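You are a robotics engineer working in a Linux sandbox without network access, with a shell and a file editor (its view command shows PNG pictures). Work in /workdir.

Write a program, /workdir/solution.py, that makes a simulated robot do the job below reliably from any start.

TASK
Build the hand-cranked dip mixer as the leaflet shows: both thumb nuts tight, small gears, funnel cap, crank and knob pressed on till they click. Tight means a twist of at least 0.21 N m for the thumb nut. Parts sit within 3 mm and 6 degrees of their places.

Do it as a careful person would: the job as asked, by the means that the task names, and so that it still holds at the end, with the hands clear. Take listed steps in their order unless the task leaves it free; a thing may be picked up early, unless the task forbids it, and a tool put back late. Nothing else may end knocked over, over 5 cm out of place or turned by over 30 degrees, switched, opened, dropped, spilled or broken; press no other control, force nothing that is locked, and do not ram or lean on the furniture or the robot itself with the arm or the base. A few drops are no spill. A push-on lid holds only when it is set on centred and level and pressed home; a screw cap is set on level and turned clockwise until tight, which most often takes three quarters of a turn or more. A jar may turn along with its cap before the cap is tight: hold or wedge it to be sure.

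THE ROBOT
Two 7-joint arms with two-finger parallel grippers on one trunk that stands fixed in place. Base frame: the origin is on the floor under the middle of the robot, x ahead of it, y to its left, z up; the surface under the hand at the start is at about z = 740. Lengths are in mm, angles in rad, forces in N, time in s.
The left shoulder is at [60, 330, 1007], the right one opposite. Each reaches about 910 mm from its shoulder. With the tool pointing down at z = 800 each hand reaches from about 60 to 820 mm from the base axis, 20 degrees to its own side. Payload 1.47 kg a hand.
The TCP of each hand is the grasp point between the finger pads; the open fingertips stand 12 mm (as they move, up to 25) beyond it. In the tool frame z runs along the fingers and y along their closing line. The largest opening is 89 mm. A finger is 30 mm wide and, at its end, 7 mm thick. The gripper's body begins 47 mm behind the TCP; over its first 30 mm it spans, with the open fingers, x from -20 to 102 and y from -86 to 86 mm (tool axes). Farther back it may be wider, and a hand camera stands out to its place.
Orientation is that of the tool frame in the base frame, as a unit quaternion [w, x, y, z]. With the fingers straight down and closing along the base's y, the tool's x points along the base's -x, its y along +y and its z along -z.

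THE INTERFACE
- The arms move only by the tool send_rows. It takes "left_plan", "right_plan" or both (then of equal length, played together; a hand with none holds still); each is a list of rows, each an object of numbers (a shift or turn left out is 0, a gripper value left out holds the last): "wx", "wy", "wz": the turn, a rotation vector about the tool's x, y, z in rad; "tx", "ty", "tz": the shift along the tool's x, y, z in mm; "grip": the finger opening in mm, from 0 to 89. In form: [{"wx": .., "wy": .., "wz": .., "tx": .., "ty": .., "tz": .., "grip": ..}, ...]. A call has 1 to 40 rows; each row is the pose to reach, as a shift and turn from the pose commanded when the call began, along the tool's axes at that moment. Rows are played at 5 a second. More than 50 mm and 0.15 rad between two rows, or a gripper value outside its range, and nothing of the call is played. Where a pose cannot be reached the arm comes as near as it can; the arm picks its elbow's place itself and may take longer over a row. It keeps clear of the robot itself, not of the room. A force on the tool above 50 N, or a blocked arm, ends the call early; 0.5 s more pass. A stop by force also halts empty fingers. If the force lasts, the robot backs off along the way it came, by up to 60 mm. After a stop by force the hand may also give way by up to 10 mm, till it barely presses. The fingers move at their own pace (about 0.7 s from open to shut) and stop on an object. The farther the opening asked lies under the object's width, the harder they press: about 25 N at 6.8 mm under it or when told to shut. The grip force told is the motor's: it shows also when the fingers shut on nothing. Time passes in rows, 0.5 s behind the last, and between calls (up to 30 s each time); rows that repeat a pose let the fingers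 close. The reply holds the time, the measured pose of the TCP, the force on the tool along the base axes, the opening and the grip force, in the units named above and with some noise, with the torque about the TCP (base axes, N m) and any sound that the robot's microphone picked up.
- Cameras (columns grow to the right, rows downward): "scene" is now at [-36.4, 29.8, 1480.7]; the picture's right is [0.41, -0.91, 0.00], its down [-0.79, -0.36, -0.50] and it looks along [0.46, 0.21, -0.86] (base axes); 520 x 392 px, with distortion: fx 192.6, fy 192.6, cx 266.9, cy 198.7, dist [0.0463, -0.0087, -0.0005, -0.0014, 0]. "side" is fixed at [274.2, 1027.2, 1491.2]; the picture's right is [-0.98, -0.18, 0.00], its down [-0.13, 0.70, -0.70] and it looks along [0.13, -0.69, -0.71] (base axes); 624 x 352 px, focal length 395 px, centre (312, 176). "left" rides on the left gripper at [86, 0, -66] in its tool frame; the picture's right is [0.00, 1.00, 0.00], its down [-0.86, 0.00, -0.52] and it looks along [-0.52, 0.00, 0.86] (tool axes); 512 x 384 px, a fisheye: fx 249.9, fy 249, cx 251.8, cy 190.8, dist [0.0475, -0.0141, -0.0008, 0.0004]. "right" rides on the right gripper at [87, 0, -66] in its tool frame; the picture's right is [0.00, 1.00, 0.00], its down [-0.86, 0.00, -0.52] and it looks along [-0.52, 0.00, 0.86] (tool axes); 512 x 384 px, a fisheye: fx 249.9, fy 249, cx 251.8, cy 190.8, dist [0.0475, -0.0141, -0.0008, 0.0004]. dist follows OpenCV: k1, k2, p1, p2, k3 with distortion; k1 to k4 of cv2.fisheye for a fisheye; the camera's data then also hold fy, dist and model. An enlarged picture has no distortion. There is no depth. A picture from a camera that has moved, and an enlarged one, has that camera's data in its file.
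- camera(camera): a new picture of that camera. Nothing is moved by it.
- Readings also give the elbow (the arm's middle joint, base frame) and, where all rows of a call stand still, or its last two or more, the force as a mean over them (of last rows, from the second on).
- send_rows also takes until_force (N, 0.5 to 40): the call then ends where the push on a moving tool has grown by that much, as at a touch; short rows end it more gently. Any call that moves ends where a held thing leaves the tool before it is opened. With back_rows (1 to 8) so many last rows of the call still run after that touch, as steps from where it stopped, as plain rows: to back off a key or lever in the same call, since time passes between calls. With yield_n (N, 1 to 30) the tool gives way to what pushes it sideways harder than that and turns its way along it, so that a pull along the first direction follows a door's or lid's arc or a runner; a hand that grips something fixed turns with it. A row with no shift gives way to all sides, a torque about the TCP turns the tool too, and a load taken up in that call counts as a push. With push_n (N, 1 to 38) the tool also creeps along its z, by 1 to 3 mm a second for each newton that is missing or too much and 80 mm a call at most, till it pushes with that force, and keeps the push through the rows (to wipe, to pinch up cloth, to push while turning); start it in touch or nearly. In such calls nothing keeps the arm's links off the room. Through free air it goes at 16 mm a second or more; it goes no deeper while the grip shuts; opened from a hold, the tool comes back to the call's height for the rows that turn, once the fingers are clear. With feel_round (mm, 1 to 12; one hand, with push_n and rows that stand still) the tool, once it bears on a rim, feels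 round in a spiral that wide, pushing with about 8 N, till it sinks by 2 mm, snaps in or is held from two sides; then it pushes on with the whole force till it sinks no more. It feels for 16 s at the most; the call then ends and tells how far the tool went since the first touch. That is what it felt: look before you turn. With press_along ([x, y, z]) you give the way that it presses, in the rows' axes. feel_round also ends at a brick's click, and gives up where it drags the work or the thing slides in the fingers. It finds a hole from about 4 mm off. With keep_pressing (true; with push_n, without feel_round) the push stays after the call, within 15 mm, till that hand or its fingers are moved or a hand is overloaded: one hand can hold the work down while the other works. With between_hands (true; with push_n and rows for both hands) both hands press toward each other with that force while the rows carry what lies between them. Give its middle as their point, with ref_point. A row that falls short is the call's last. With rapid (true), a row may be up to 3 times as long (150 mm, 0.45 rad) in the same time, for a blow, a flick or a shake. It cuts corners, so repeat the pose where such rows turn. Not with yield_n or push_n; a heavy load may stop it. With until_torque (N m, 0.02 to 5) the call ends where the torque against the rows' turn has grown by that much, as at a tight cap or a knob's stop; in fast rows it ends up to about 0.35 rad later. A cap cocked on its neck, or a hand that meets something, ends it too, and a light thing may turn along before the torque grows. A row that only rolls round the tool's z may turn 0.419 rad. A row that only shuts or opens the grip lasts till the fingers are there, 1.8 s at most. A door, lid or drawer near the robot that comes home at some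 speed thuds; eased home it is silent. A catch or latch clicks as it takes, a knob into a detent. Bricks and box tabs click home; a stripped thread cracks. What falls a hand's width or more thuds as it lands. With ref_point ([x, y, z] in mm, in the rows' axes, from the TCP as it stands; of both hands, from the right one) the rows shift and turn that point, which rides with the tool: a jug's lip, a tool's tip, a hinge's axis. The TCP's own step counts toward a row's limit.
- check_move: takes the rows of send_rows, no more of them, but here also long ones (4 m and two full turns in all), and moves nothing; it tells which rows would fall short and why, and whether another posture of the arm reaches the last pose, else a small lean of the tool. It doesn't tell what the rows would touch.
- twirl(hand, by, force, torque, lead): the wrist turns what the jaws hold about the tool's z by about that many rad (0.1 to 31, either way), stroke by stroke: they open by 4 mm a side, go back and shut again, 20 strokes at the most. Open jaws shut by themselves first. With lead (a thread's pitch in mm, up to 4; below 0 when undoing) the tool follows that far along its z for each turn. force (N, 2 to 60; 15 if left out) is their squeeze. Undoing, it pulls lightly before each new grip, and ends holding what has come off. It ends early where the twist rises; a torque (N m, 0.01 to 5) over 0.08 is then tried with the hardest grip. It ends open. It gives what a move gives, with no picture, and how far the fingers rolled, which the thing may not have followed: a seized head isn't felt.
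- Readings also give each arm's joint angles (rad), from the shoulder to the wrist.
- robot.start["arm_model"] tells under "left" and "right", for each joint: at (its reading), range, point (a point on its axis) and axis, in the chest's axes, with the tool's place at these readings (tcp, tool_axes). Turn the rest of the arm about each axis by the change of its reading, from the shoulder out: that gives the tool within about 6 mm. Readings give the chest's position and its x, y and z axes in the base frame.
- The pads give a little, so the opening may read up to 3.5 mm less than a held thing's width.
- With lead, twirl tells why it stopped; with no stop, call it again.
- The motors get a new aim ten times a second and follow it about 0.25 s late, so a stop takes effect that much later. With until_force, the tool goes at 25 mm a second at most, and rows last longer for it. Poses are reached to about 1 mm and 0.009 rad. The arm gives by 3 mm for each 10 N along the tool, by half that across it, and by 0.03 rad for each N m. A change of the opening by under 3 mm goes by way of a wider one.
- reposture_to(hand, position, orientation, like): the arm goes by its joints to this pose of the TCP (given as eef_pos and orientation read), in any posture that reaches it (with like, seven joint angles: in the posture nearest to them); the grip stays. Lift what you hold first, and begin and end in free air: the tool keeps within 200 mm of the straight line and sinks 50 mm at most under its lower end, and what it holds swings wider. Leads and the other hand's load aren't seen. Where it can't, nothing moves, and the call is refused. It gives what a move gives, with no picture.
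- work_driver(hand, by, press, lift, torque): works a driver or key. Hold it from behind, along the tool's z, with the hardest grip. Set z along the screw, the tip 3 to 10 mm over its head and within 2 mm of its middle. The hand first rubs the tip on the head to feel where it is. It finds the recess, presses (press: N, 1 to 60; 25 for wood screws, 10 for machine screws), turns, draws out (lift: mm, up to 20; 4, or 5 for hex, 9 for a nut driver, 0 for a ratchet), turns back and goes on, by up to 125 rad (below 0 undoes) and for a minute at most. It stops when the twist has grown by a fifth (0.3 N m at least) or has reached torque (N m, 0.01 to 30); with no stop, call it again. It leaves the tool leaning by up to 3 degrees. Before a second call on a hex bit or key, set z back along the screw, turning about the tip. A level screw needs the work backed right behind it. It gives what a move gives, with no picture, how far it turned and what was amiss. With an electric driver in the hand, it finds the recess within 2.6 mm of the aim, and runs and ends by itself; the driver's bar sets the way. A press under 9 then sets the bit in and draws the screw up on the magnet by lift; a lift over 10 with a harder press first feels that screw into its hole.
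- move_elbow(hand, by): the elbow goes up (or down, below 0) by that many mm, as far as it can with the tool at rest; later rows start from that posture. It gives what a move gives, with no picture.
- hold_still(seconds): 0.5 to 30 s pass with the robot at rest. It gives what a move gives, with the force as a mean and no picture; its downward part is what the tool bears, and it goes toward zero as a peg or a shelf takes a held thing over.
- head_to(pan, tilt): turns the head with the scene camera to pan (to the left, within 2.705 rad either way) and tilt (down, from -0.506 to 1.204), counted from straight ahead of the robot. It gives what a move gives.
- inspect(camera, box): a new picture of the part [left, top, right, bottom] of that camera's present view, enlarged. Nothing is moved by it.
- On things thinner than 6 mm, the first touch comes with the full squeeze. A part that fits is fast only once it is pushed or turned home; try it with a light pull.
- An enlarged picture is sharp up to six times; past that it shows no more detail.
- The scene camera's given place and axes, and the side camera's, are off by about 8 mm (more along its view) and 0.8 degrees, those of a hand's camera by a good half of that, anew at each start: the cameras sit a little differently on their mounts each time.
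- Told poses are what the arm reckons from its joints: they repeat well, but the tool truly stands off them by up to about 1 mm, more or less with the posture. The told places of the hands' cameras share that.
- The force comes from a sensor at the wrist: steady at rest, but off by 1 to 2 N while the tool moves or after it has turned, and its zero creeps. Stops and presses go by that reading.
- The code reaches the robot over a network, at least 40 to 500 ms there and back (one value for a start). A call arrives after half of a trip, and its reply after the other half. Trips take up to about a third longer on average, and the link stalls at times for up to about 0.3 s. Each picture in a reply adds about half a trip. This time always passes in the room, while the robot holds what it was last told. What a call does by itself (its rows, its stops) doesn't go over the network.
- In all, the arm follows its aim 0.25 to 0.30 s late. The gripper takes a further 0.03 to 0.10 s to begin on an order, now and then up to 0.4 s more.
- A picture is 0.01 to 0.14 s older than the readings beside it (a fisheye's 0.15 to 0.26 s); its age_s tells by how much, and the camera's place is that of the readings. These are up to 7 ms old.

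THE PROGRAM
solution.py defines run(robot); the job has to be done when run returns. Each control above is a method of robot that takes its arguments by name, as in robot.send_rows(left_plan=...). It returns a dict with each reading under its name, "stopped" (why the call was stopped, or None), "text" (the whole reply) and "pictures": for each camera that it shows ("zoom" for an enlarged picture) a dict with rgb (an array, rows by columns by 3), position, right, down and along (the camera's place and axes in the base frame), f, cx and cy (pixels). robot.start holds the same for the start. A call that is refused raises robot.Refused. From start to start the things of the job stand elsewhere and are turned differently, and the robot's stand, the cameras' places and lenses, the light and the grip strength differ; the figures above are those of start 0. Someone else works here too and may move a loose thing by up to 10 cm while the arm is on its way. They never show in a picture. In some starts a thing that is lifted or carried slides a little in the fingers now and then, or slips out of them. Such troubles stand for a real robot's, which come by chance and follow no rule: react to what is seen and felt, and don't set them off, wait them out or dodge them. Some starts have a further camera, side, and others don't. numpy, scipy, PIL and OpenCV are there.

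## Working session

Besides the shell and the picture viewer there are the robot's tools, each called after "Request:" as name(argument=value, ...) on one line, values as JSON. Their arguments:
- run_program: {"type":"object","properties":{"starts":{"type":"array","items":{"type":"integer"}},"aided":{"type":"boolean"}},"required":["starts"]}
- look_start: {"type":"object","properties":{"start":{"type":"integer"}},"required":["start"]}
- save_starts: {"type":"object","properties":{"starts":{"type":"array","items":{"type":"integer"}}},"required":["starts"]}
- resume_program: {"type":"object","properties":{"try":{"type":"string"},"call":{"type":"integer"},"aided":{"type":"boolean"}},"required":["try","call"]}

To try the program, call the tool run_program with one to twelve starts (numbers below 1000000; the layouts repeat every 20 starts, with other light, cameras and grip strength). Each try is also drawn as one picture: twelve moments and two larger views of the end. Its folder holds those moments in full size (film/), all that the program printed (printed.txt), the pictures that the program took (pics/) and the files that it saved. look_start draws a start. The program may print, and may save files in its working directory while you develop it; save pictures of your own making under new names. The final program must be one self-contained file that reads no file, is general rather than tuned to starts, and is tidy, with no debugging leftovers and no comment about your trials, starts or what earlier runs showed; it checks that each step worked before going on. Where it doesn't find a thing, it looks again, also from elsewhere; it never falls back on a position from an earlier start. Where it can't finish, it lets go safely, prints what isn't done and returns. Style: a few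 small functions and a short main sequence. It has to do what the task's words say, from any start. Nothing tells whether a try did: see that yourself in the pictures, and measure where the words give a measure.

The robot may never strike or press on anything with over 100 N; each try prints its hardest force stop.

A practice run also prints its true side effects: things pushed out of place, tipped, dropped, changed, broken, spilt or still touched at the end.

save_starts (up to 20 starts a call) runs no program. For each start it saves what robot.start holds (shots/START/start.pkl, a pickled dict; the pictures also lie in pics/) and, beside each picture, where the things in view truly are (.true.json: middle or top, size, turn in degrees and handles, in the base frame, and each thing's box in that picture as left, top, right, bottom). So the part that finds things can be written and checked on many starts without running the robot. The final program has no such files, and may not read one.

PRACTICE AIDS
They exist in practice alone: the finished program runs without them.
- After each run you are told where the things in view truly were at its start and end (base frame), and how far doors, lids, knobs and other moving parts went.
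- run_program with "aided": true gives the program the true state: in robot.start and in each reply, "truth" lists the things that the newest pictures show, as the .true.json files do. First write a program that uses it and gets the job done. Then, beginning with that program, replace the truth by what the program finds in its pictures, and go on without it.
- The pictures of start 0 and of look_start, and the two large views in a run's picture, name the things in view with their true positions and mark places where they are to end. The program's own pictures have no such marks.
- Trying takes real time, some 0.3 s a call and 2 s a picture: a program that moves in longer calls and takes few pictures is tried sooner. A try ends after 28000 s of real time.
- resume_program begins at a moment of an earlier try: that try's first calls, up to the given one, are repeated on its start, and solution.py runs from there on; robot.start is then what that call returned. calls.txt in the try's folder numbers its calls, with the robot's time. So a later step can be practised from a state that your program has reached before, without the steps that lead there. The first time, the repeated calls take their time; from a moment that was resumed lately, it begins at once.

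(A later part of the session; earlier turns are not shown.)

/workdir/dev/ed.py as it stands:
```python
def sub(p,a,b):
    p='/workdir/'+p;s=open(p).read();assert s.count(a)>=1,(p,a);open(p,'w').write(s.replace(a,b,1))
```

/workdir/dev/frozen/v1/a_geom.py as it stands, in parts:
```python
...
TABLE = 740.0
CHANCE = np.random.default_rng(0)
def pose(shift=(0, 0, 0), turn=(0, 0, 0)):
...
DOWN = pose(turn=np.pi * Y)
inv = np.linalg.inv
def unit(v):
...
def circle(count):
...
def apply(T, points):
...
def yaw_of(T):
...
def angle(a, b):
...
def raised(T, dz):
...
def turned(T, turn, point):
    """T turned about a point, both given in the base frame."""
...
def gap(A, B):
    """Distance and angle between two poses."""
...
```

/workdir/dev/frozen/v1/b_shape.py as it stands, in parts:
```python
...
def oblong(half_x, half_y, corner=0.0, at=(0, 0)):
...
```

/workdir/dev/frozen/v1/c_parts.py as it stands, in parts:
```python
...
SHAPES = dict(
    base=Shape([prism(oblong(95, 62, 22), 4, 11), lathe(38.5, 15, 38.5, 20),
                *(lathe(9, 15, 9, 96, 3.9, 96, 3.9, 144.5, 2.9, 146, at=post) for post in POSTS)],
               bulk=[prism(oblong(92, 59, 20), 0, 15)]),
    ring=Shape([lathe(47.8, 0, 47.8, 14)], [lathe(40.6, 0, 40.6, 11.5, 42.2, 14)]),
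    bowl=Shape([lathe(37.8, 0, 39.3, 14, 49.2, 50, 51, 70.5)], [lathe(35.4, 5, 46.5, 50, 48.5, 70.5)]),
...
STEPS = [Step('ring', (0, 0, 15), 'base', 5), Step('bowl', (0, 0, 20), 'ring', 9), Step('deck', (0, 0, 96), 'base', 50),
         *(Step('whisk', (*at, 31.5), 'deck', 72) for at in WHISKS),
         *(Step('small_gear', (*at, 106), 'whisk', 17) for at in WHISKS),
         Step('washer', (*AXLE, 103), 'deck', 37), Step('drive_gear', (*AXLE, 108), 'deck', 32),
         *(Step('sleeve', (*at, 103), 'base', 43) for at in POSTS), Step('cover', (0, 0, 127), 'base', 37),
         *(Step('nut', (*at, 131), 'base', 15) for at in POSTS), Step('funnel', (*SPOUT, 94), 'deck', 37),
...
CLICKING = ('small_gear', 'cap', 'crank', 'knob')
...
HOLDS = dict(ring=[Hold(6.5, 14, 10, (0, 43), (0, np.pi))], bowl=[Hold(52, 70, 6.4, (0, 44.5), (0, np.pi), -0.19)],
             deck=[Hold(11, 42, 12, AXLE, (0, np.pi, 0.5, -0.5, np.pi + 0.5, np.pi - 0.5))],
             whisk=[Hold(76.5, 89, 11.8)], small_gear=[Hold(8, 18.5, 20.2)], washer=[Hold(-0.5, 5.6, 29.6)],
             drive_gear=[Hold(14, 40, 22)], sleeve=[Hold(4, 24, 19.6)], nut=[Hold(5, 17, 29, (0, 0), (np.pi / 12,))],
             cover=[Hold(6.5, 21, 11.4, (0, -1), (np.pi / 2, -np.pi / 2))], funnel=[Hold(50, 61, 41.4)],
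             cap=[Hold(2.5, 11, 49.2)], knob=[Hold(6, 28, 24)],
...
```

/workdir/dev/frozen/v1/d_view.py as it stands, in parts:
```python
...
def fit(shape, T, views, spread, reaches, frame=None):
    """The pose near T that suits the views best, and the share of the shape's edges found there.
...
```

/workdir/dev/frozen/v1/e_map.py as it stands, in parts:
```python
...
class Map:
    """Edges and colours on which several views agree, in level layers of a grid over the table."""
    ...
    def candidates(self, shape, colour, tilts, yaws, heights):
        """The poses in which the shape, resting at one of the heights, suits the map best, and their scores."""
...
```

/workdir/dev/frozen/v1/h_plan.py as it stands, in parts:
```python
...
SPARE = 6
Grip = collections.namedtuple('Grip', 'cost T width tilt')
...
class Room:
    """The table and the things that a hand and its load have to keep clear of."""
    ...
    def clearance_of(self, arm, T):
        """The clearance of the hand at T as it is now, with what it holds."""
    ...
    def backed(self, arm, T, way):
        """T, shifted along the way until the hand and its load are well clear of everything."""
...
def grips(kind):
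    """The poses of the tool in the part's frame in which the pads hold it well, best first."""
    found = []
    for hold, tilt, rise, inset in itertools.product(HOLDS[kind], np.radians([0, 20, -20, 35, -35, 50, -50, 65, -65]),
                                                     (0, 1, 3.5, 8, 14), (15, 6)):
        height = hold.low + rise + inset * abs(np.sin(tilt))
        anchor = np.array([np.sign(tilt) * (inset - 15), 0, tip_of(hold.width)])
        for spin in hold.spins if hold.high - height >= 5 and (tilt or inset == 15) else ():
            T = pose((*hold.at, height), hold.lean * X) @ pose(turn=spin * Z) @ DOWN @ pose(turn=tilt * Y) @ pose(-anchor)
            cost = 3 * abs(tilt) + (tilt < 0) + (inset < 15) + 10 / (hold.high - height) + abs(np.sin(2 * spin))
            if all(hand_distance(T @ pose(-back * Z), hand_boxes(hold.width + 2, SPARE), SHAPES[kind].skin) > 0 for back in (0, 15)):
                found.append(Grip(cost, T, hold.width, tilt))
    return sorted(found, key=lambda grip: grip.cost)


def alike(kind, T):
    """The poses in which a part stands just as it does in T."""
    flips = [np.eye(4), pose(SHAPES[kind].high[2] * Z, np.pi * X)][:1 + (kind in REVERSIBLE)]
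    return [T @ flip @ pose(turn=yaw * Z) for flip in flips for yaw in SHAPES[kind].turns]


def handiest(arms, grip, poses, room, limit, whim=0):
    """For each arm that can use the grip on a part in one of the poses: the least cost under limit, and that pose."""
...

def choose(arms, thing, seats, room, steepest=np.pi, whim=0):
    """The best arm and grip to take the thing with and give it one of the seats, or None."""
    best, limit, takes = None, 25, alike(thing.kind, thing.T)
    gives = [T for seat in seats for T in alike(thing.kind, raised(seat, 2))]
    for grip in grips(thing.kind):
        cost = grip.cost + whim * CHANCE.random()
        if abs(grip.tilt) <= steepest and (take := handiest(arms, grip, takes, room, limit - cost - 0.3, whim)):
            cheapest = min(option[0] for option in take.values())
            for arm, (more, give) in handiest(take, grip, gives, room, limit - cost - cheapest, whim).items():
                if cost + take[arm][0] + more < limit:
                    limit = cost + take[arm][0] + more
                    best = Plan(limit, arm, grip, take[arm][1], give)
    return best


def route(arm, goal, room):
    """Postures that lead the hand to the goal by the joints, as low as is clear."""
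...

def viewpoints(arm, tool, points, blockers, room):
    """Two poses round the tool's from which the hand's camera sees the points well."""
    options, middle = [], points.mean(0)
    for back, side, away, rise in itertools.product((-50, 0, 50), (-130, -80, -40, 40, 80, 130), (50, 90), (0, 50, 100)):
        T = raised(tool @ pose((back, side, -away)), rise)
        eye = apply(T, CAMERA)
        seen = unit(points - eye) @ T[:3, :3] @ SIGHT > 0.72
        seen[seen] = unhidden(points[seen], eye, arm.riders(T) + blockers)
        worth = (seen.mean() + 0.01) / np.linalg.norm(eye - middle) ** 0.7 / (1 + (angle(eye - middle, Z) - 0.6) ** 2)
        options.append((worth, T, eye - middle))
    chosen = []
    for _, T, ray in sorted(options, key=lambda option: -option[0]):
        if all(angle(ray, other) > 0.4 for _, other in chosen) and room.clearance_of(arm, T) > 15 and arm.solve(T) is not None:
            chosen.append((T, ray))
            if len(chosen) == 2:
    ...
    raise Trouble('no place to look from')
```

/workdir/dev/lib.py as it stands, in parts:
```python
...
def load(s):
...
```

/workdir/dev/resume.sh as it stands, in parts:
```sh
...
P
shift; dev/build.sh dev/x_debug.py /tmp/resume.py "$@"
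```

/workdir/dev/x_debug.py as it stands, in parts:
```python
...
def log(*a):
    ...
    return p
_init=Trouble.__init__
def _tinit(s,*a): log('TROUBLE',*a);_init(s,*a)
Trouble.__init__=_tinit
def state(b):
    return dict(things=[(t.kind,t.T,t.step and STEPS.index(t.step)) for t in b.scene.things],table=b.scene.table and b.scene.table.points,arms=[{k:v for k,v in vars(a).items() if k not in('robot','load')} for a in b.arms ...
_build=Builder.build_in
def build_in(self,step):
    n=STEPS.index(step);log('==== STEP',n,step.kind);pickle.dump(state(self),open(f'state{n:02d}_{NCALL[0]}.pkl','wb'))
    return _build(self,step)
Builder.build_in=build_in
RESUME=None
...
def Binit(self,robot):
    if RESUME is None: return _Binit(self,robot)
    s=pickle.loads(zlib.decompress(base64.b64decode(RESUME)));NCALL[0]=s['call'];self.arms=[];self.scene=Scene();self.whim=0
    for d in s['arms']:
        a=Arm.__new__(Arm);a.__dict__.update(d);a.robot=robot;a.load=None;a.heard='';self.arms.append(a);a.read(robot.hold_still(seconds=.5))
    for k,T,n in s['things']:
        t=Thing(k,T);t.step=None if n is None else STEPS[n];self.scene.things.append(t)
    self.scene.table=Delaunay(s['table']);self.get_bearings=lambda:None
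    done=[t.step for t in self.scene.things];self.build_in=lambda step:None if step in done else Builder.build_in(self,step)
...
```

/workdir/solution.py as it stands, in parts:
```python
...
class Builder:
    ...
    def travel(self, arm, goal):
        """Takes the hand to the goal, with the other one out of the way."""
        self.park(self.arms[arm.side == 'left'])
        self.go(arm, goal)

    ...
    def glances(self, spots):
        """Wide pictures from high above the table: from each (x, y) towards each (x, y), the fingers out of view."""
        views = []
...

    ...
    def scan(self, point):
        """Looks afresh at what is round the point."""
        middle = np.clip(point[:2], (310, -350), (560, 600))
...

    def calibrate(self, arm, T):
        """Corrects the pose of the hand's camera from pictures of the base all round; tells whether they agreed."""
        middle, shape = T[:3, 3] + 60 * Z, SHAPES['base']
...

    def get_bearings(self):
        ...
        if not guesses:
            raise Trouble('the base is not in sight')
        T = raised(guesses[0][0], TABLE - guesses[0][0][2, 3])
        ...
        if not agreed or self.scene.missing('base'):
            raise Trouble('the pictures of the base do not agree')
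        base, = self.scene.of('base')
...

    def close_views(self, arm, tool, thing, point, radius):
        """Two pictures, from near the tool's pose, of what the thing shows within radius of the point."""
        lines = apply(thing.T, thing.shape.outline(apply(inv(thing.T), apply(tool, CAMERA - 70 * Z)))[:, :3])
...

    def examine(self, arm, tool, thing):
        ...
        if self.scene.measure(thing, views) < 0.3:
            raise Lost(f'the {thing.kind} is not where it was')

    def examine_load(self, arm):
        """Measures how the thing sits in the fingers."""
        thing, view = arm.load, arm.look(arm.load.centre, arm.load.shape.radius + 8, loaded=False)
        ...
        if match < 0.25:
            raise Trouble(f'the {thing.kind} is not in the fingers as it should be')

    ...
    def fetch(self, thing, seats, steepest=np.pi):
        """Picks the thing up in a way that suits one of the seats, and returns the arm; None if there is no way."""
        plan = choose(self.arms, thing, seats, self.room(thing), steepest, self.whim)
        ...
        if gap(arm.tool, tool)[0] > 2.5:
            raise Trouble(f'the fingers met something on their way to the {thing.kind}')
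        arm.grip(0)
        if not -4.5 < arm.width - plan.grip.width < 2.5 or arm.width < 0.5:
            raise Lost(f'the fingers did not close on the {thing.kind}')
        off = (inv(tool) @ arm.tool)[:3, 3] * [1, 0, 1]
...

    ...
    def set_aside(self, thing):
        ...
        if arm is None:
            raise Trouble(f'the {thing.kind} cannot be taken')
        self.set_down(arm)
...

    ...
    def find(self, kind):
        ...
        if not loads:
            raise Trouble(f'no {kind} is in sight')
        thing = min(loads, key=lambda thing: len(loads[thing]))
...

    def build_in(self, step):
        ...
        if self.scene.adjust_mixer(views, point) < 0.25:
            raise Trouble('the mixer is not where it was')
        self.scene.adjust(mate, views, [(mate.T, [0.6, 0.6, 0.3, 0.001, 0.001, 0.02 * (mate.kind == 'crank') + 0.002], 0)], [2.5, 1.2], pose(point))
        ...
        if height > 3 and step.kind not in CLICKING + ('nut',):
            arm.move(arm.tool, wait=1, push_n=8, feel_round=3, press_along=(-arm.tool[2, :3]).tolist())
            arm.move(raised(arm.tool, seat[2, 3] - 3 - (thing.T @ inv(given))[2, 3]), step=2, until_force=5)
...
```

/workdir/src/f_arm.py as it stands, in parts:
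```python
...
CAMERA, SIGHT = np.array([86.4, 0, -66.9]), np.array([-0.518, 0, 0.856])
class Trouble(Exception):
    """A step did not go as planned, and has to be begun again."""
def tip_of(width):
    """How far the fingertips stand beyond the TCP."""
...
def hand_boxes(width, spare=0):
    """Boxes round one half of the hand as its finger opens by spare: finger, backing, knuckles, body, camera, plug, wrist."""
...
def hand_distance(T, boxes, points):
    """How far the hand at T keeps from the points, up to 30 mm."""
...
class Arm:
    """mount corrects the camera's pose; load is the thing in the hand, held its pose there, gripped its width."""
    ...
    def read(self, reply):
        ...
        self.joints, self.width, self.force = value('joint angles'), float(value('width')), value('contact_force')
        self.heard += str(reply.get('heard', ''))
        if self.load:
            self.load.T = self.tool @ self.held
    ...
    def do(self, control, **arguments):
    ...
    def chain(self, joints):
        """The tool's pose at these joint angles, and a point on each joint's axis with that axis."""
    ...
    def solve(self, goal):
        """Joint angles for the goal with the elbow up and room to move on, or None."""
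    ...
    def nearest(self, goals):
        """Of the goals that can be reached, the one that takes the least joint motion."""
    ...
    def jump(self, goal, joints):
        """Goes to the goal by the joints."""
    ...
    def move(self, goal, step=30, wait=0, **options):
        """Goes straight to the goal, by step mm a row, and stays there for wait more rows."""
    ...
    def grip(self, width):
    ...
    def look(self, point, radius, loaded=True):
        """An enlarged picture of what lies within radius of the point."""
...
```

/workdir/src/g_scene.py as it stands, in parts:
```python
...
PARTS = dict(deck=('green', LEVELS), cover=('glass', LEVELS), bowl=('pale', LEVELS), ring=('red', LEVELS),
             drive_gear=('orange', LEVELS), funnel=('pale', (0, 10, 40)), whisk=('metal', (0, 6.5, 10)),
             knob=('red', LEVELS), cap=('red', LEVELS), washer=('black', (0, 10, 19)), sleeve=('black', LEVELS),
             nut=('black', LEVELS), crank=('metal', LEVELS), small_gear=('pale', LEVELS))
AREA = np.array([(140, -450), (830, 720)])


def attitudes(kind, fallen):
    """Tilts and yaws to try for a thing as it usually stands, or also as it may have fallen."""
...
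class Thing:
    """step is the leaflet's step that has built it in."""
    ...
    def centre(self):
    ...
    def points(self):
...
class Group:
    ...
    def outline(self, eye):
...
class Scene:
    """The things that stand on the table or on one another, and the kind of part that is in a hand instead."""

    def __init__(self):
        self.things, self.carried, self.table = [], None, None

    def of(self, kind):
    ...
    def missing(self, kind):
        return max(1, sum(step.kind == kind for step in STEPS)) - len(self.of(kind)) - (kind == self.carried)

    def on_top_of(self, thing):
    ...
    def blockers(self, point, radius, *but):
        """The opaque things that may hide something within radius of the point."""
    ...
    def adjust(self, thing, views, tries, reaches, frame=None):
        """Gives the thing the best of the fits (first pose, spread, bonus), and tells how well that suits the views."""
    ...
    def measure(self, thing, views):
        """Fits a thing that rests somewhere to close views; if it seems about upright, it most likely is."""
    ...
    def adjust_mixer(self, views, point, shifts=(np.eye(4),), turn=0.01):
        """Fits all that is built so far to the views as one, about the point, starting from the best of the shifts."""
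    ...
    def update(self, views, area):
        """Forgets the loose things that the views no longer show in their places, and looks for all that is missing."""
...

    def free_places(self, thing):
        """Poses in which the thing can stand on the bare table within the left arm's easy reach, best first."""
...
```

View /workdir/dev/o.png

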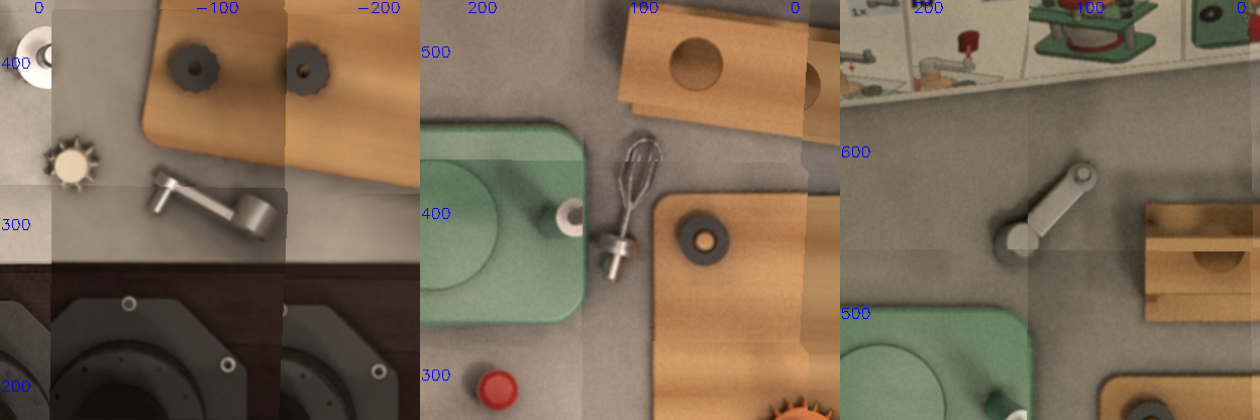

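```bash
cd /workdir; cat > /tmp/e2.py <<'P'
exec(open('/workdir/dev/ed.py').read())
s=open('/workdir/src/g_scene.py').read();i=s.index('    def free_places')
open('/workdir/src/g_scene.py','w').write(s[:i]+'''    def free_places(self, thing, lying=False):
        """Poses for the thing on the bare table, best first: in the left arm's reach and, if lying, head towards it."""
        free = np.ones(np.ptp(AREA, axis=0) // 4 + 1, bool)
        cells = lambda xy: tuple(np.moveaxis(np.clip(np.rint((xy - AREA[0]) / 4).astype(int), 0, np.array(free.shape) - 1), -1, 0))
        free[cells(np.vstack([other.points[:, :2] for other in self.things]))] = False
        room = 4 * ndimage.distance_transform_edt(ndimage.binary_opening(free, iterations=2))
        spots = np.mgrid[220:680:10, -250:600:10].reshape(2, -1).T
        reach = np.linalg.norm(spots - SHOULDER, axis=1)
        spots = spots[(self.table.find_simplex(spots[:, None] + oblong(30, 30)) >= 0).all(1) & (reach > 260 + 140 * lying) & (reach < 660)]
        away = lambda other: np.linalg.norm(spots - other.centre[:2], axis=1)
        handy = 0.4 * np.minimum(away(self.of('base')[0]), 190) - 0.03 * away(thing)
        tilt, places = pose(turn=lying * np.copysign(np.pi / 2, thing.T[2, 1]) * X) @ pose(-thing.shape.centre), []
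        for yaw in [0] if thing.shape.round and not lying else circle(24):
            T = pose((TABLE - apply(tilt, thing.shape.skin)[:, 2].min()) * Z, yaw * Z) @ tilt
            margin = room[cells(spots[:, None] + apply(T, thing.shape.sparse)[:, :2])].min(1)
            worth = np.minimum(margin, 50) + handy + 60 * unit(SHOULDER - spots) @ T[:2, 2]
            places += [(worth[k], pose([*spots[k], 0]) @ T) for k in np.argsort(-worth * (margin > 6))[:40] if margin[k] > 6]
        chosen = []
        for _, T in sorted(places, key=lambda place: -place[0]):
            if all(gap(T, other)[0] > 60 for other in chosen):
                chosen.append(T)
        return chosen[:4]
''')
sub('src/g_scene.py','''AREA = np.array([(140, -450), (830, 720)])
''','''AREA, SHOULDER = np.array([(140, -450), (830, 720)]), np.array([60, 330])
''')
s=open('/workdir/src/h_plan.py').read();i=s.index('    found = []\n    for hold, tilt');j=s.index('def alike')
open('/workdir/src/h_plan.py','w').write(s[:i]+'''    found, tilts = [], np.radians([0, 20, -20, 35, -35, 50, -50, 65, -65, 90, -90])
    for hold, tilt, rise, inset in itertools.product(HOLDS[kind], tilts, (0, 1, 3.5, 8, 14), (15, 6)):
        height, tip = hold.low + rise + inset * abs(np.sin(tilt)), tip_of(hold.width)
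        on_pad = pose(turn=tilt * Y) @ pose((np.sign(tilt) * (15 - inset), 0, 4 * (abs(tilt) > 1) - tip))
        line = apply(inv(on_pad), np.outer(height - np.arange(hold.low, hold.high, 0.25), Z))
        contact = 0.25 * np.sum((np.abs(line[:, 0]) < 15) & (line[:, 2] < tip - 0.3))
        for spin in hold.spins if contact > 4.4 and (tilt or inset == 15) else ():
            T = pose((*hold.at, height), hold.lean * X) @ pose(turn=spin * Z) @ DOWN @ on_pad
            cost = 3 * abs(tilt) + (tilt < 0) + (inset < 15) + 10 / contact + abs(np.sin(2 * spin))
            if all(hand_distance(T @ pose(-back * Z), hand_boxes(hold.width + 2, SPARE), SHAPES[kind].skin) > 0 for back in (0, 15)):
                found.append(Grip(cost, T, hold.width, tilt))
    return sorted(found, key=lambda grip: grip.cost)


'''+s[j:])
sub('src/h_plan.py','''def choose(arms, thing, seats, room, steepest=np.pi, whim=0):''','''def choose(arms, thing, seats, room, steepest=np.pi, whim=0):''')
P
python3 /tmp/e2.py
cat > src/i_work.py <<'P'


# ---------------------------------------------------------------- the job

TIGHT, PITCH = 0.28, 1.25


def steepest_grip(kind):
    """How far the hand may lean from the part's axis while it builds the part in."""
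    return 0 if kind == 'nut' else 0.4 if kind in CLICKING else np.pi


class Builder:
    """focus is the place last worked at, and whim how much chance has a say in the choice of grips."""

    def __init__(self, robot):
        self.arms, self.scene = [Arm(robot, 'left'), Arm(robot, 'right')], Scene()
        self.focus, self.whim = None, 0

    def room(self, *but):
        return Room(thing for thing in self.scene.things if thing not in but)

    def go(self, arm, goal):
        stops = route(arm, goal, self.room())
        for joints in stops:
            reply = arm.jump(goal if joints is stops[-1] else arm.chain(joints)[0], joints)
            if reply['stopped']:
                raise Trouble(reply['stopped'])

    def park(self, arm):
        place = np.array([330, 500 * np.sign(arm.points[0][1]), 1060])
        if np.linalg.norm(arm.tool[:3, 3] - place) > 30:
            self.go(arm, arm.nearest(pose(place, yaw * Z) @ DOWN for yaw in circle(12)))

    def travel(self, arm, goal):
        """Takes the hand to the goal, with the other one out of the way."""
        self.park(self.arms[arm.side == 'left'])
        self.go(arm, goal)

    # -------- looking

    def glances(self, spots):
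        """Wide pictures from high above the table: from each (x, y) towards each (x, y), the fingers out of view."""
        views = []
        for eye, target in spots:
            eye, target, arm = np.r_[eye, 1120.0], np.r_[target, TABLE], self.arms[int(np.mean([eye[1], target[1]]) < 0)]
            goal = arm.nearest(pose(eye, np.cross(-Z, unit(target - eye))) @ pose(turn=yaw * Z) @ DOWN
                               @ pose(turn=0.245 * Y) @ pose(-CAMERA) for yaw in circle(12))
            if goal is not None:
                self.travel(arm, goal)
                if arm.width < 80 and not arm.load:
                    arm.grip(89)
                views.append(arm.look(target, 0.455 * np.linalg.norm(target - eye)))
        return views

    def sweep(self):
        rows = ((270, 250), (380, 380), (490, 530), (600, 680))
        return self.glances(((x, y), (ahead, y)) for k, y in enumerate((-360, -220, -80, 60, 200, 340, 480, 620))
                            for x, ahead in rows[::(-1) ** k])

    def scan(self, point):
        """Looks afresh at what is round the point."""
        middle = np.clip(point[:2], (310, -350), (560, 600))
        views = self.glances((middle + shift, point[:2]) for shift in np.array([(-1, -1), (1, -1), (0, 0), (1, 1), (-1, 1)]) * 65)
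        self.scene.update(views, (point[:2] - 170, point[:2] + 170))

    def calibrate(self, arm, T):
        """Corrects the pose of the hand's camera from pictures of the base all round; tells whether they agreed."""
        middle, shape = T[:3, 3] + 60 * Z, SHAPES['base']
        out = unit((middle - arm.points[0]) * [1, 1, 0])
        stations = [(150, -2.1), (150, 0), (150, 2.1), (240, 2.1), (240, 0), (240, -2.1)]
        for lean in (0, 0.2, 0.4, 0.6):
            goals = [pose(middle, lean * np.cross(out, Z)) @ pose(turn=(np.arctan2(-out[1], -out[0]) + yaw) * Z) @ DOWN
                     @ pose(-distance * Z) for distance, yaw in stations]
            if all(arm.solve(goal) is not None for goal in goals):
                break
        views = []
        for goal in goals:
            self.travel(arm, goal)
            views.append(arm.look(middle - 30 * Z, 115))
        arm.mount[:] = np.eye(4)
        T, _ = fit(shape, T, views, [6, 6, 0.3, 0.001, 0.001, 0.04, 3, 3, 5, 0.006, 0.006, 0.006], [16, 10, 5, 2], T)
        return all(fit(shape, T, [view], [0.2] * 3 + [0.001] * 3, [2])[1] > 0.35 for view in views)

    def get_bearings(self):
        """Looks over the whole table, calibrates both cameras on the base, and finds the things."""
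        views = self.sweep()
        guesses = Map(views, (250, -150), (750, 400)).candidates(SHAPES['base'], 'green', *attitudes('base', False), range(-10, 11, 5))
        if not guesses:
            raise Trouble('the base is not in sight')
        T = raised(guesses[0][0], TABLE - guesses[0][0][2, 3])
        self.scene.things = [Thing('base', T)]
        if not all(self.calibrate(arm, T) for arm in self.arms):
            raise Trouble('the pictures of the base do not agree')
        self.scene.things = []
        self.scene.update(views, AREA)
        if self.scene.missing('base'):
            raise Trouble('the base is not in sight')
        base, = self.scene.of('base')
        base.T = base.T @ pose(turn=np.pi * Z * (base.T[0, 1] < 0))

    def close_views(self, arm, tool, thing, point, radius):
        """Two pictures, from near the tool's pose, of what the thing shows within radius of the point."""
        lines = apply(thing.T, thing.shape.outline(apply(inv(thing.T), apply(tool, CAMERA - 70 * Z)))[:, :3])
        lines = lines[np.argsort(np.linalg.norm(lines - point, axis=1))]
        lines = lines[:max(20, np.sum(np.linalg.norm(lines - point, axis=1) < radius))]
        blockers, views, self.focus = self.scene.blockers(point, radius, thing), [], thing.centre
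        for goal in viewpoints(arm, tool, CHANCE.permutation(lines)[:60], blockers, self.room(), self.whim):
            self.travel(arm, goal)
            views.append(arm.look(point, radius))
        return views

    def examine(self, arm, tool, thing):
        """Measures the thing's pose from close by; tells how well it suits the pictures."""
        return self.scene.measure(thing, self.close_views(arm, tool, thing, thing.centre, thing.shape.radius + 12))

    def examine_load(self, arm):
        """Measures how the thing sits in the fingers."""
        thing, view = arm.load, arm.look(arm.load.centre, arm.load.shape.radius + 12, loaded=False)
        frame = arm.tool @ pose(15 * Z)
        tries = [(thing.T, [0.6, 0.6, 0.3, 0.002, 0.002, 0.03], 0.05), (thing.T, [1.5, 0.6, 1.5, 0.02, 0.06, 0.03], 0.01),
                 *((turned(thing.T, swing * frame[:3, 1], frame[:3, 3]), [3, 0.6, 3, 0.02, 0.12, 0.03], -0.02) for swing in (-0.2, 0, 0.2))]
        match = self.scene.adjust(thing, [view], tries, [8, 3.5, 1.2], frame)
        arm.held = inv(arm.tool) @ thing.T
        if match < 0.25:
            raise Trouble(f'the {thing.kind} is not in the fingers as it should be')

    # -------- taking and giving

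    def fetch(self, thing, seats, steepest=np.pi):
        """Picks the thing up in a way that suits one of the seats, and returns the arm; None if there is no way."""
        plan = choose(self.arms, thing, seats, self.room(thing), steepest, self.whim)
        if plan:
            plan.arm.grip(plan.grip.width + 2 * SPARE)
            if self.examine(plan.arm, plan.take @ plan.grip.T, thing) < 0.3:
                raise Trouble(f'the {thing.kind} is not where it was')
            plan = choose([plan.arm], thing, seats, self.room(thing), steepest, self.whim)
        if plan:
            self.take(plan.arm, plan.take @ plan.grip.T, plan.grip, thing)
            return plan.arm

    def take(self, arm, tool, grip, thing):
        arm.grip(grip.width + 2 * SPARE)
        self.travel(arm, self.room().backed(arm, tool, -tool[:3, 2]))
        view = arm.look(thing.centre, thing.shape.radius + 12)
        if self.scene.adjust(thing, [view], [(thing.T, [0.2] * 3 + [0.002] * 3, 0)], [2]) < 0.25:
            raise Trouble(f'the {thing.kind} is no longer where it was')
        arm.move(tool @ pose(-6 * Z), step=5, until_force=5)
        if gap(arm.tool, tool)[0] < 8:
            arm.move(tool, step=2, until_force=4)
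        if gap(arm.tool, tool)[0] > 2.5:
            raise Trouble(f'the fingers met something on their way to the {thing.kind}')
        arm.grip(0)
        if not max(grip.width - 4.5, 0.5) < arm.width < grip.width + 2.5:
            raise Trouble(f'the fingers did not close on the {thing.kind}')
        off = (inv(tool) @ arm.tool)[:3, 3] * [1, 0, 1]
        arm.load, arm.held, arm.gripped = thing, pose(-off) @ inv(grip.T), arm.width
        self.scene.things.remove(thing)
        self.scene.carried = thing.kind
        self.lift(arm)
        self.examine_load(arm)

    def lift(self, arm):
        arm.move(self.room().backed(arm, arm.tool, Z), step=6, until_force=20)

    def aim(self, arm, seats):
        """The pose, at one of the seats, that the load is best given as it is held now; None if there is none."""
        poses = [T for seat in seats for T in alike(arm.load.kind, raised(seat, 2))]
        option = handiest([arm], Grip(0, inv(arm.held), arm.width, 0), poses, self.room(), 40, self.whim)
        return raised(option[arm][1], -2) if option else None

    def lower(self, arm, seat, force):
        """Brings the load over the seat and lowers it till it bears."""
        self.travel(arm, self.room().backed(arm, seat @ inv(arm.held), Z))
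        self.examine_load(arm)
        goal = seat @ inv(arm.held)
        for _ in range(2):
            arm.move(raised(goal, arm.tool[2, 3] - goal[2, 3]))
        arm.move(raised(goal, -3), step=2, until_force=force)

    def release(self, arm):
        """Opens the fingers and draws them back from what they are round."""
        if arm.load:
            self.scene.things.append(arm.load)
        arm.load = self.scene.carried = None
        if arm.squeezing:
            arm.grip(arm.width + 2 * SPARE)
        if self.room().clearance_of(arm, arm.tool) < 12:
            arm.move(self.room().backed(arm, arm.tool, -arm.tool[:3, 2]), step=8)

    def set_down(self, arm):
        """Puts the load on a free place of the table, upright if it can be, and looks how it has come to rest."""
        thing = arm.load
        seat = next((T for lying in (False, True) if (T := self.aim(arm, self.scene.free_places(thing, lying))) is not None), None)
        if seat is None:
            arm.move(raised(arm.tool, TABLE - arm.tool[2, 3]), step=4, until_force=3)
        else:
            self.lower(arm, seat, 3)
        self.release(arm)
        self.scan(thing.centre)

    def set_aside(self, thing):
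        """Moves the thing, or else what lies on it, to a free place."""
        if above := self.scene.on_top_of(thing):
            return self.set_aside(max(above, key=lambda other: other.centre[2]))
        was = thing.centre
        for lying in (False, True)[:1 + (abs(thing.T[2, 2]) < 0.5)]:
            if arm := self.fetch(thing, self.scene.free_places(thing, lying)):
                self.set_down(arm)
                return self.scan(was)
        raise Trouble(f'the {thing.kind} cannot be taken')

    # -------- building

    def clear_site(self):
        """Sets aside the parts that the growing mixer would put out of reach."""
        base, = self.scene.of('base')
        built = [thing for thing in self.scene.things if not thing.loose]
        for step in STEPS:
            seat = base.T @ pose(step.place)
            for thing in self.scene.of(step.kind):
                near = thing.loose and thing.shape.radius < 60 and np.linalg.norm(thing.centre - base.centre) < 200
                if near and not choose(self.arms, thing, [seat], Room(built), steepest_grip(step.kind)):
                    self.set_aside(thing)
            built.append(Thing(step.kind, seat))

    def find(self, kind):
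        """The loose part of this kind that has least on it; the deck is moved if it may hide one."""
        loose = lambda kind: [thing for thing in self.scene.of(kind) if thing.loose]
        if not loose(kind):
            self.scene.update(self.sweep(), AREA)
        if not loose(kind) and loose('deck'):
            self.set_aside(*loose('deck'))
        if not loose(kind):
            raise Trouble(f'no {kind} is in sight')
        return min(loose(kind), key=lambda thing: len(self.scene.on_top_of(thing)) + self.whim * CHANCE.random())

    def fetch_for(self, step):
        """Takes a part for the step in hand, after putting it or others down elsewhere as far as that is needed."""
        for _ in range(5):
            thing = self.find(step.kind)
            if not self.scene.on_top_of(thing) and (arm := self.fetch(thing, [self.scene.seat(step)[0]], steepest_grip(step.kind))):
                return arm
            self.set_aside(thing)
        raise Trouble(f'the {step.kind} cannot be taken in a way that suits')

    def find_seat(self, arm, step):
        """Measures the mixer from close by, and returns the pose that the load is to be given on it."""
        seat, mate = self.scene.seat(step)
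        given = self.aim(arm, [seat])
        if given is None or angle(arm.held[:3, 2] * np.sign(arm.held[2, 2]), Z) > steepest_grip(step.kind) + 0.06:
            raise Trouble(f'the {step.kind} cannot be built in as it is held')
        radius = arm.load.shape.radius
        point = seat[:3, 3] + step.entry * Z * (radius < 60)
        views = self.close_views(arm, given @ inv(arm.held), mate, point, max(35, 1.1 * radius))
        if self.scene.adjust_mixer(views, point) < 0.25:
            raise Trouble('the mixer is not where it was')
        play = [0.6, 0.6, 0.3, 0.001, 0.001, 0.02 if mate.kind == 'crank' else 0.002]
        self.scene.adjust(mate, views, [(mate.T, play, 0)], [2.5, 1.2], pose(point))
        return self.scene.seat(step)[0] @ inv(seat) @ given

    def insert(self, arm, step, seat):
        """Lowers the load onto its seat, feeling for the way in; tells whether it got there, or onto its thread."""
        short = lambda: arm.load.T[2, 3] - seat[2, 3] - (8.5 if step.kind == 'nut' else 0)
        arm.heard = ''
        self.lower(arm, seat, 5)
        if step.kind in CLICKING and short() < 7:
            return self.press(arm)
        for twist in (0, 0.07, -0.14)[:1 + 2 * (step.kind == 'drive_gear')]:
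            if short() > 3:
                goal = turned(arm.tool, twist * Z, seat[:3, 3])
                arm.move(goal, wait=1, push_n=8, press_along=(-arm.tool[2, :3]).tolist(), **({} if twist else {'feel_round': 3}))
                arm.move(raised(arm.tool, -short() - 3), step=2, until_force=5)
        return short() < 7 and self.press(arm) if step.kind in CLICKING else short() < 3

    def press(self, arm):
        """Presses the load down, harder and harder, till it clicks; tells whether it did."""
        for force in (8, 12, 18, 26, 34):
            if 'snap' not in arm.heard:
                arm.move(raised(arm.tool, -20), step=1.5, until_force=force)
        return 'snap' in arm.heard

    def tighten(self, arm):
        """Runs the nut in the fingers down its post; tells whether it took the full twist."""
        self.scene.things.append(arm.load)
        arm.load = self.scene.carried = None
        return any('torque asked for' in arm.do('twirl', hand=arm.side, by=24, force=20, torque=TIGHT, lead=PITCH)['text']
                   for _ in range(3))

    def build_in(self, step):
        """One step of the leaflet: fetches the part, brings it home, and looks whether it has stayed there."""
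        arm = self.fetch_for(step)
        thing = arm.load
        for _ in range(3):
            seat = self.find_seat(arm, step)
            if self.insert(arm, step, seat):
                break
            self.lift(arm)
        else:
            raise Trouble(f'the {step.kind} does not go home')
        tool, tight = arm.tool, step.kind != 'nut' or self.tighten(arm)
        self.release(arm)
        thing.T = seat = self.scene.seat(step)[0]
        seen = self.examine(arm, tool, thing) > 0.25
        there = np.linalg.norm(thing.centre - apply(seat, thing.shape.centre)) < 3 and angle(thing.T[:3, 2], Z) < 0.1
        if not (seen and there and tight or step.kind in CLICKING):
            raise Trouble(f'the {step.kind} does not sit as it should')
        thing.step = step

    # -------- when something goes wrong

    def recover(self):
        """Frees the hands, looks afresh at where the work was, and puts down what is still held."""
        for arm in self.arms:
            if arm.load:
                arm.grip(0)
                self.lift(arm)
            elif arm.tool[2, 3] < 980 or arm.squeezing:
                self.focus = arm.tool[:3, 3] if arm.squeezing else self.focus
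                self.release(arm)
        if self.scene.table is not None:
            self.scan(self.focus)
        for arm in self.arms:
            if arm.load:
                self.set_down(arm)

    def persist(self, action, *arguments, tries=8):
        """Tries the action again and again, each time a little differently; tells whether it worked."""
        for attempt in range(tries):
            self.whim = 0.5 * max(attempt - 1, 0)
            try:
                if attempt:
                    self.recover()
                action(*arguments)
                return True
            except Trouble as trouble:
                print(trouble)
        return False

    def stand_clear(self):
        if any(arm.load or arm.squeezing for arm in self.arms):
            self.recover()
        for arm in self.arms:
            self.park(arm)


def run(robot):
    builder, to_do = Builder(robot), list(STEPS)
    if builder.persist(builder.get_bearings, tries=3):
        builder.persist(builder.clear_site, tries=2)
        while to_do and builder.persist(builder.build_in, to_do[0]):
            del to_do[0]
    builder.persist(builder.stand_clear, tries=3)
    print('Not built in: ' + ', '.join(step.kind for step in to_do) if to_do else 'The mixer is built.')
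P
cat > /tmp/e3.py <<'P'
exec(open('/workdir/dev/ed.py').read())
sub('src/f_arm.py','''        self.heard += str(reply.get('heard', ''))
''','''        self.squeezing = value('grasp_force') > 3 or self.width < 3
        self.heard += str(reply.get('heard', ''))
''')
sub('src/h_plan.py','def viewpoints(arm, tool, points, blockers, room):','def viewpoints(arm, tool, points, blockers, room, whim):')
sub('src/h_plan.py','options.append((worth, T, eye - middle))','options.append((worth * (1 + whim * CHANCE.random()), T, eye - middle))')
P
python3 /tmp/e3.py; cat dev/scene.log; grep -ho " w [0-9.]* g [0-9.]*" runs/013*/log.txt | awk '{print $2,$4}' | sort -n | uniq | awk '{printf "%s/%s ",$1,$2}' | cut -c1-1500
```

```text
    cover [([577, 551, 764], 1, 0.42)] others [0.36, 0.32, 0.31]
    whisk [([405, 99, 753], 84, 0.33)] others [0.26, 0.23, 0.22]
40 65 [] []
21 44 [] []
    cover [([691, 599, 764], 2, 0.49)] others [0.34, 0.31, 0.3]
    drive_gear [([534, -29, 778], 1, 0.42)] others [0.19, 0.15]
22 55 [] []
6.4/27.5 6.4/27.9 6.4/28.0 6.4/28.1 7.1/28.3 9.7/27.7 9.7/27.9 9.7/28.0 9.7/28.1 9.7/28.3 12.0/27.3 12.0/27.5 12.0/27.6 12.0/27.7 12.0/27.9 12.0/28.0 12.0/28.1 12.0/28.2 12.0/28.3 16.4/0.0 16.4/0.1 18.1/0.1 20.0/27.0 20.0/27.3 20.0/27.6 20.0/27.7 20.0/27.8 20.0/28.0 20.0/28.2 20.4/27.2 20.4/27.7 20.4/27.8 20.4/27.9 20.4/28.0 20.4/28.1 20.4/28.3 21.1/27.6 21.1/27.7 21.1/28.1 21.1/28.2 21.1/28.3 21.6/0.0 21.6/0.1 22.8/0.0 22.8/0.1 22.8/0.2 23.7/0.0 23.7/0.1 23.7/0.2 23.9/0.0 23.9/0.1 24.4/0.0 24.4/0.1 24.4/0.2 29.5/27.8 29.5/28.0 29.5/28.1 29.5/28.2 29.5/28.4 30.0/27.4 30.0/27.9 30.0/28.1 30.0/28.5 31.6/0.0 31.6/0.1 31.6/0.2 32.1/0.0 32.1/0.1 32.3/0.0 32.3/0.1 32.8/0.0 34.0/0.0 40.5/0.0 40.5/0.1 41.2/0.0 41.2/0.1 41.6/0.0 41.6/0.1 42.0/0.1 88.3/0.2 
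```

```bash
cd /workdir; cat > /tmp/e4.py <<'P'
exec(open('/workdir/dev/ed.py').read())
sub('src/g_scene.py','''    """The things that stand on the table or on one another, and the kind of part that is in a hand instead."""

    def __init__(self):
        self.things, self.carried, self.table = [], None, None
''','''    """The things that stand on the table or on one another; what the arms carry is not among them."""

    def __init__(self, arms):
        self.arms, self.things, self.table = arms, [], None
''')
sub('src/g_scene.py','''        return max(1, sum(step.kind == kind for step in STEPS)) - len(self.of(kind)) - (kind == self.carried)
''','''        known = self.things + [arm.load for arm in self.arms if arm.load]
        return max(1, sum(step.kind == kind for step in STEPS)) - sum(thing.kind == kind for thing in known)
''')
W='src/i_work.py'
sub(W,'''        self.arms, self.scene = [Arm(robot, 'left'), Arm(robot, 'right')], Scene()
        self.focus, self.whim = None, 0
''','''        self.arms = [Arm(robot, 'left'), Arm(robot, 'right')]
        self.scene, self.focus, self.whim = Scene(self.arms), None, 0
''')
sub(W,'''        off = (inv(tool) @ arm.tool)[:3, 3] * [1, 0, 1]
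        arm.load, arm.held, arm.gripped = thing, pose(-off) @ inv(grip.T), arm.width
        self.scene.things.remove(thing)
        self.scene.carried = thing.kind
''','''        off = (inv(tool) @ arm.tool)[:3, 3] * [1, 0, 1]
        if thing.kind == 'nut' and thing.centre[2] > TABLE + 120:
            self.unscrew(arm)
        arm.load, arm.held, arm.gripped = thing, pose(-off) @ inv(grip.T), arm.width
        self.scene.things.remove(thing)
''')
sub(W,'''        if arm.load:
            self.scene.things.append(arm.load)
        arm.load = self.scene.carried = None
        if arm.squeezing:''','''        self.give_up(arm)
        if arm.squeezing:''')
sub(W,'''    def release(self, arm):''','''    def give_up(self, arm):
        if arm.load:
            self.scene.things.append(arm.load)
            arm.load = None

    def release(self, arm):''')
sub(W,'''        self.scene.things.append(arm.load)
        arm.load = self.scene.carried = None
        return any(''','''        self.give_up(arm)
        return any(''')
sub(W,'''    def build_in(self, step):''','''    def unscrew(self, arm):
        for _ in range(3):
            arm.do('twirl', hand=arm.side, by=-24, force=30, lead=-PITCH)
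            if arm.squeezing:
                return
        raise Trouble('the nut does not come off')

    def build_in(self, step):''')
sub(W,'''    def find(self, kind):
        """The loose part of this kind that has least on it; the deck is moved if it may hide one."""
        loose = lambda kind: [thing for thing in self.scene.of(kind) if thing.loose]
        if not loose(kind):
            self.scene.update(self.sweep(), AREA)
        if not loose(kind) and loose('deck'):
            self.set_aside(*loose('deck'))
        if not loose(kind):
            raise Trouble(f'no {kind} is in sight')
        return min(loose(kind), key=lambda thing: len(self.scene.on_top_of(thing)) + self.whim * CHANCE.random())
''','''    def find(self, step):
        """A loose part for the step, first one that is in its seat's way; the deck is moved if it may hide one."""
        loose = lambda kind: [thing for thing in self.scene.of(kind) if thing.loose]
        if not loose(step.kind):
            self.scene.update(self.sweep(), AREA)
        if not loose(step.kind) and loose('deck'):
            self.set_aside(*loose('deck'))
        if not loose(step.kind):
            raise Trouble(f'no {step.kind} is in sight')
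        seat = self.scene.seat(step)[0]
        return min(loose(step.kind), key=lambda thing: (gap(thing.T, seat)[0] > 60,
                                                        len(self.scene.on_top_of(thing)) + self.whim * CHANCE.random()))
''')
sub(W,'thing = self.find(step.kind)','thing = self.find(step)')
sub(W,'''        if not (seen and there and tight or step.kind in CLICKING):
            raise Trouble(f'the {step.kind} does not sit as it should')
        thing.step = step
''','''        if not (seen and there and tight or step.kind in CLICKING):
            raise Trouble(f'the {step.kind} does not sit as it should')
        thing.T, thing.step = thing.T if seen else seat, step
''')
sub(W,'''        if self.scene.table is not None:
            self.scan(self.focus)''','''        if self.focus is not None:
            self.scan(self.focus)''')
sub(W,'''            except Trouble as trouble:
                print(trouble)''','''            except Exception as trouble:
                report(trouble)''')
sub(W,'''def steepest_grip''','''def report(trouble):
    print(trouble)


def steepest_grip''')
D='dev/x_debug.py'
sub(D,'''_init=Trouble.__init__
def _tinit(s,*a): log('TROUBLE',*a);_init(s,*a)
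Trouble.__init__=_tinit
''','''def report(t): log('TROUBLE',t if isinstance(t,Trouble) else traceback.format_exc())
_insert=Builder.insert
def insert(self,arm,step,seat):
    ok=_insert(self,arm,step,seat);log('INSERT',step.kind,ok,'h %.1f'%(arm.load.T[2,3]-seat[2,3]),arm.heard);return ok
Builder.insert=insert
for _n in('set_aside','set_down','recover','scan','sweep'):
    def _w(self,*a,_f=getattr(Builder,_n),_n=_n):
        log('CALL',_n,*[getattr(x,'kind',None) or getattr(x,'side',x) for x in a]);return _f(self,*a)
    setattr(Builder,_n,_w)
_am=Scene.adjust_mixer
def am(self,views,point,*a,**k):
    b=self.of('base')[0];T=b.T;m=_am(self,views,point,*a,**k)
    if QUIET[0]: log('MIXER',len(views),'m %.2f'%m,b.T[:3,3]-T[:3,3],'%.1f'%np.degrees(gap(T,b.T)[1]))
    return m
Scene.adjust_mixer=am
''')
sub(D,'''    return _build(self,step)
''','''    _build(self,step);t=[t for t in self.scene.things if t.step==step][0];B=self.scene.of('base')[0].T;D=inv(B@pose(step.place))@t.T
    log('DONE',n,step.kind,'off',D[:3,3],'tilt %.1f'%np.degrees(angle(t.T[:3,2],Z)),'yaw %.1f'%np.degrees(yaw_of(D)))
''')
sub(D,"self.arms=[];self.scene=Scene();self.whim=0","self.arms=[];self.scene=Scene(self.arms);self.whim=0;self.focus=None")
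sub(D,"self.get_bearings=lambda:None","self.get_bearings=self.clear_site=lambda:None")
sub(D,"a.robot=robot;a.load=None;","a.robot=robot;a.load=None;a.squeezing=False;")
sub('dev/t_scene.py','Scene()','Scene([])')
P
python3 /tmp/e4.py
cat > dev/t_plan.py <<'P'
exec(open('/workdir/dev/lib.py').read())
class R:
    Refused=Exception
def setup(l):
    r=R();r.start=pickle.load(open(f'/workdir/shots/{l}/start.pkl','rb'));b=Builder(r)
    b.scene.things=[Thing(*t) for t in pickle.load(open(f'/workdir/dev/sc{l}.pkl','rb'))]
    b.scene.table=Delaunay(np.vstack([t.points[::40,:2] for t in b.scene.things]))
    for t in b.scene.things: t.T=raised(t.T,max(0,TABLE-t.points[:,2].min())*t.loose)
    base,=b.scene.of('base');base.T=base.T@pose(turn=np.pi*Z*(base.T[0,1]<0));return b
def show(p): return p and f'{p.arm.side[0].upper()}{np.degrees(p.grip.tilt):.0f}:{p.cost:.0f}'
def dry(b,out):
    def fetch(thing,seats,steepest=np.pi):
        p=choose(b.arms,thing,seats,b.room(thing),steepest);out.append(f'{thing.kind[:6]}{">" if seats and seats[0][2,3]<TABLE+1 or len(seats)!=1 else " "}{show(p)}')
        if p: thing.T=raised(p.give,-2);b.last=thing;return p.arm
    b.fetch=fetch;b.set_down=lambda arm:out.append(f'[{b.last.centre.round().astype(int).tolist()}]');b.scan=lambda p:None;b.sweep=lambda:1/0
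if __name__=='__main__':
  for l in map(int,sys.argv[1:]):
    b=setup(l);sc=b.scene;out=[];t0=time.time();dry(b,out)
    try:
        b.clear_site()
        for st in STEPS:
            if sc.missing(st.kind): out.append('MISSING '+st.kind);sc.things.append(Thing(st.kind,sc.seat(st)[0]));sc.things[-1].step=st;continue
            b.fetch_for(st);b.last.step=st
    except Trouble as t: out.append('TROUBLE '+str(t))
    print(l,'%.0fs'%(time.time()-t0),' '.join(out),flush=True)
P
export OMP_NUM_THREADS=1 OPENBLAS_NUM_THREADS=1; python3 dev/t_plan.py 0 6 12 18 3; cat dev/scene.log
```

```text
0 46s whisk>L65:14 [[640, 430, 786]] ring L0:4 bowl L0:3 deck L0:1 whisk R0:2 whisk L0:2 small_ R0:4 small_ L0:4 washer L0:6 drive_ L0:2 sleeve L0:3 sleeve L0:2 cover L0:2 nut L0:3 nut L0:3 funnel L0:2 cap R0:4 crank L0:4 knob L-20:7
6 27s ring R0:4 bowl R0:3 deck L0:2 whisk R0:2 whisk R0:2 small_ R0:3 small_ R0:4 washer R0:6 drive_ R0:2 sleeve L0:2 sleeve R0:3 cover L0:3 nut L0:4 nut R0:4 funnel R0:2 cap L0:4 crank None crank>None crank>R90:9 [[340, 20, 753]] crank None crank>R65:10 [[340, 150, 758]] crank L0:3 knob R0:2
12 28s crank>L0:10 [[640, 420, 758]] ring L0:4 bowl L0:3 deck L0:1 whisk R0:3 whisk R0:3 small_ L0:3 small_ R0:4 washer L0:7 drive_ L0:2 sleeve L0:2 sleeve R0:2 cover L0:2 nut L0:3 nut R0:3 funnel L0:2 cap R0:4 crank L0:3 knob L0:2
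18 12s deck>None TROUBLE the deck cannot be taken
3 16s deck>None TROUBLE the deck cannot be taken
    cover [([577, 551, 764], 1, 0.42)] others [0.36, 0.32, 0.31]
    whisk [([405, 99, 753], 84, 0.33)] others [0.26, 0.23, 0.22]
40 65 [] []
21 44 [] []
    cover [([691, 599, 764], 2, 0.49)] others [0.34, 0.31, 0.3]
    drive_gear [([534, -29, 778], 1, 0.42)] others [0.19, 0.15]
22 55 [] []
    cover [([612, 490, 765], 1, 0.64)] others [0.33, 0.28, 0.25]
    sleeve [([316, -115, 750], 91, 0.57)] others [0.64, 0.51, 0.45]
43 61 [] ['small_gear e9 tilt 5/43']
    cover [([529, 605, 761], 5, 0.53)] others [0.38, 0.36, 0.35]
    drive_gear [([248, -255, 768], 1, 0.69)] others [0.22, 0.19, 0.19]
24 65 [] []
    cover [([588, 525, 754], 2, 0.41)] others [0.36, 0.33, 0.26]
25 54 [] ['cover e11 tilt 2/8']
```

```bash
cd /workdir; cat > /tmp/t7.py <<'P'
exec(open('/workdir/dev/t_plan.py').read().split("if __name__")[0])
print(collections.Counter((round(np.degrees(g.tilt))) for g in grips('deck')))
for l in (3,18):
    b=setup(l);sc=b.scene;th,=sc.of('deck');print(l,th.centre,np.degrees(angle(th.T[:3,2],Z)),th.shape.centre)
    room=b.room(th);P=sc.free_places(th);print([(T[:3,3].round(),round(np.degrees(yaw_of(T)))) for T in P])
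    ok=[(round(np.degrees(g.tilt)),g.width,round(g.cost,1),{a.side[0]:round(c[0],1) for a,c in h.items()}) for g in grips('deck')[:20] if (h:=handiest(b.arms,g,[th.T],room,40))];print(ok[:4])
P
export OMP_NUM_THREADS=1 OPENBLAS_NUM_THREADS=1; python3 /tmp/t7.py
```

```text
Counter({20: 60, 35: 60, -20: 60, 50: 60, -35: 60, 65: 60, -50: 60, -65: 40, 0: 30, 90: 8})
3 [417.19 457.53 774.11] 7.28734253745916 [ 0.  4. 22.]
[]
[(0, 12, np.float64(0.3), {'l': np.float64(1.7)}), (0, 12, np.float64(0.3), {'l': np.float64(1.4)}), (0, 12, np.float64(0.3), {'l': np.float64(1.6)}), (0, 12, np.float64(0.3), {'l': np.float64(1.3)})]
18 [435.95 447.43 774.57] 2.0921197123746493 [ 0.  4. 22.]
[]
[(0, 12, np.float64(0.3), {'l': np.float64(0.7)}), (0, 12, np.float64(0.3), {'l': np.float64(0.6)}), (0, 12, np.float64(0.3), {'l': np.float64(0.7)}), (0, 12, np.float64(0.3), {'l': np.float64(0.6)})]
```

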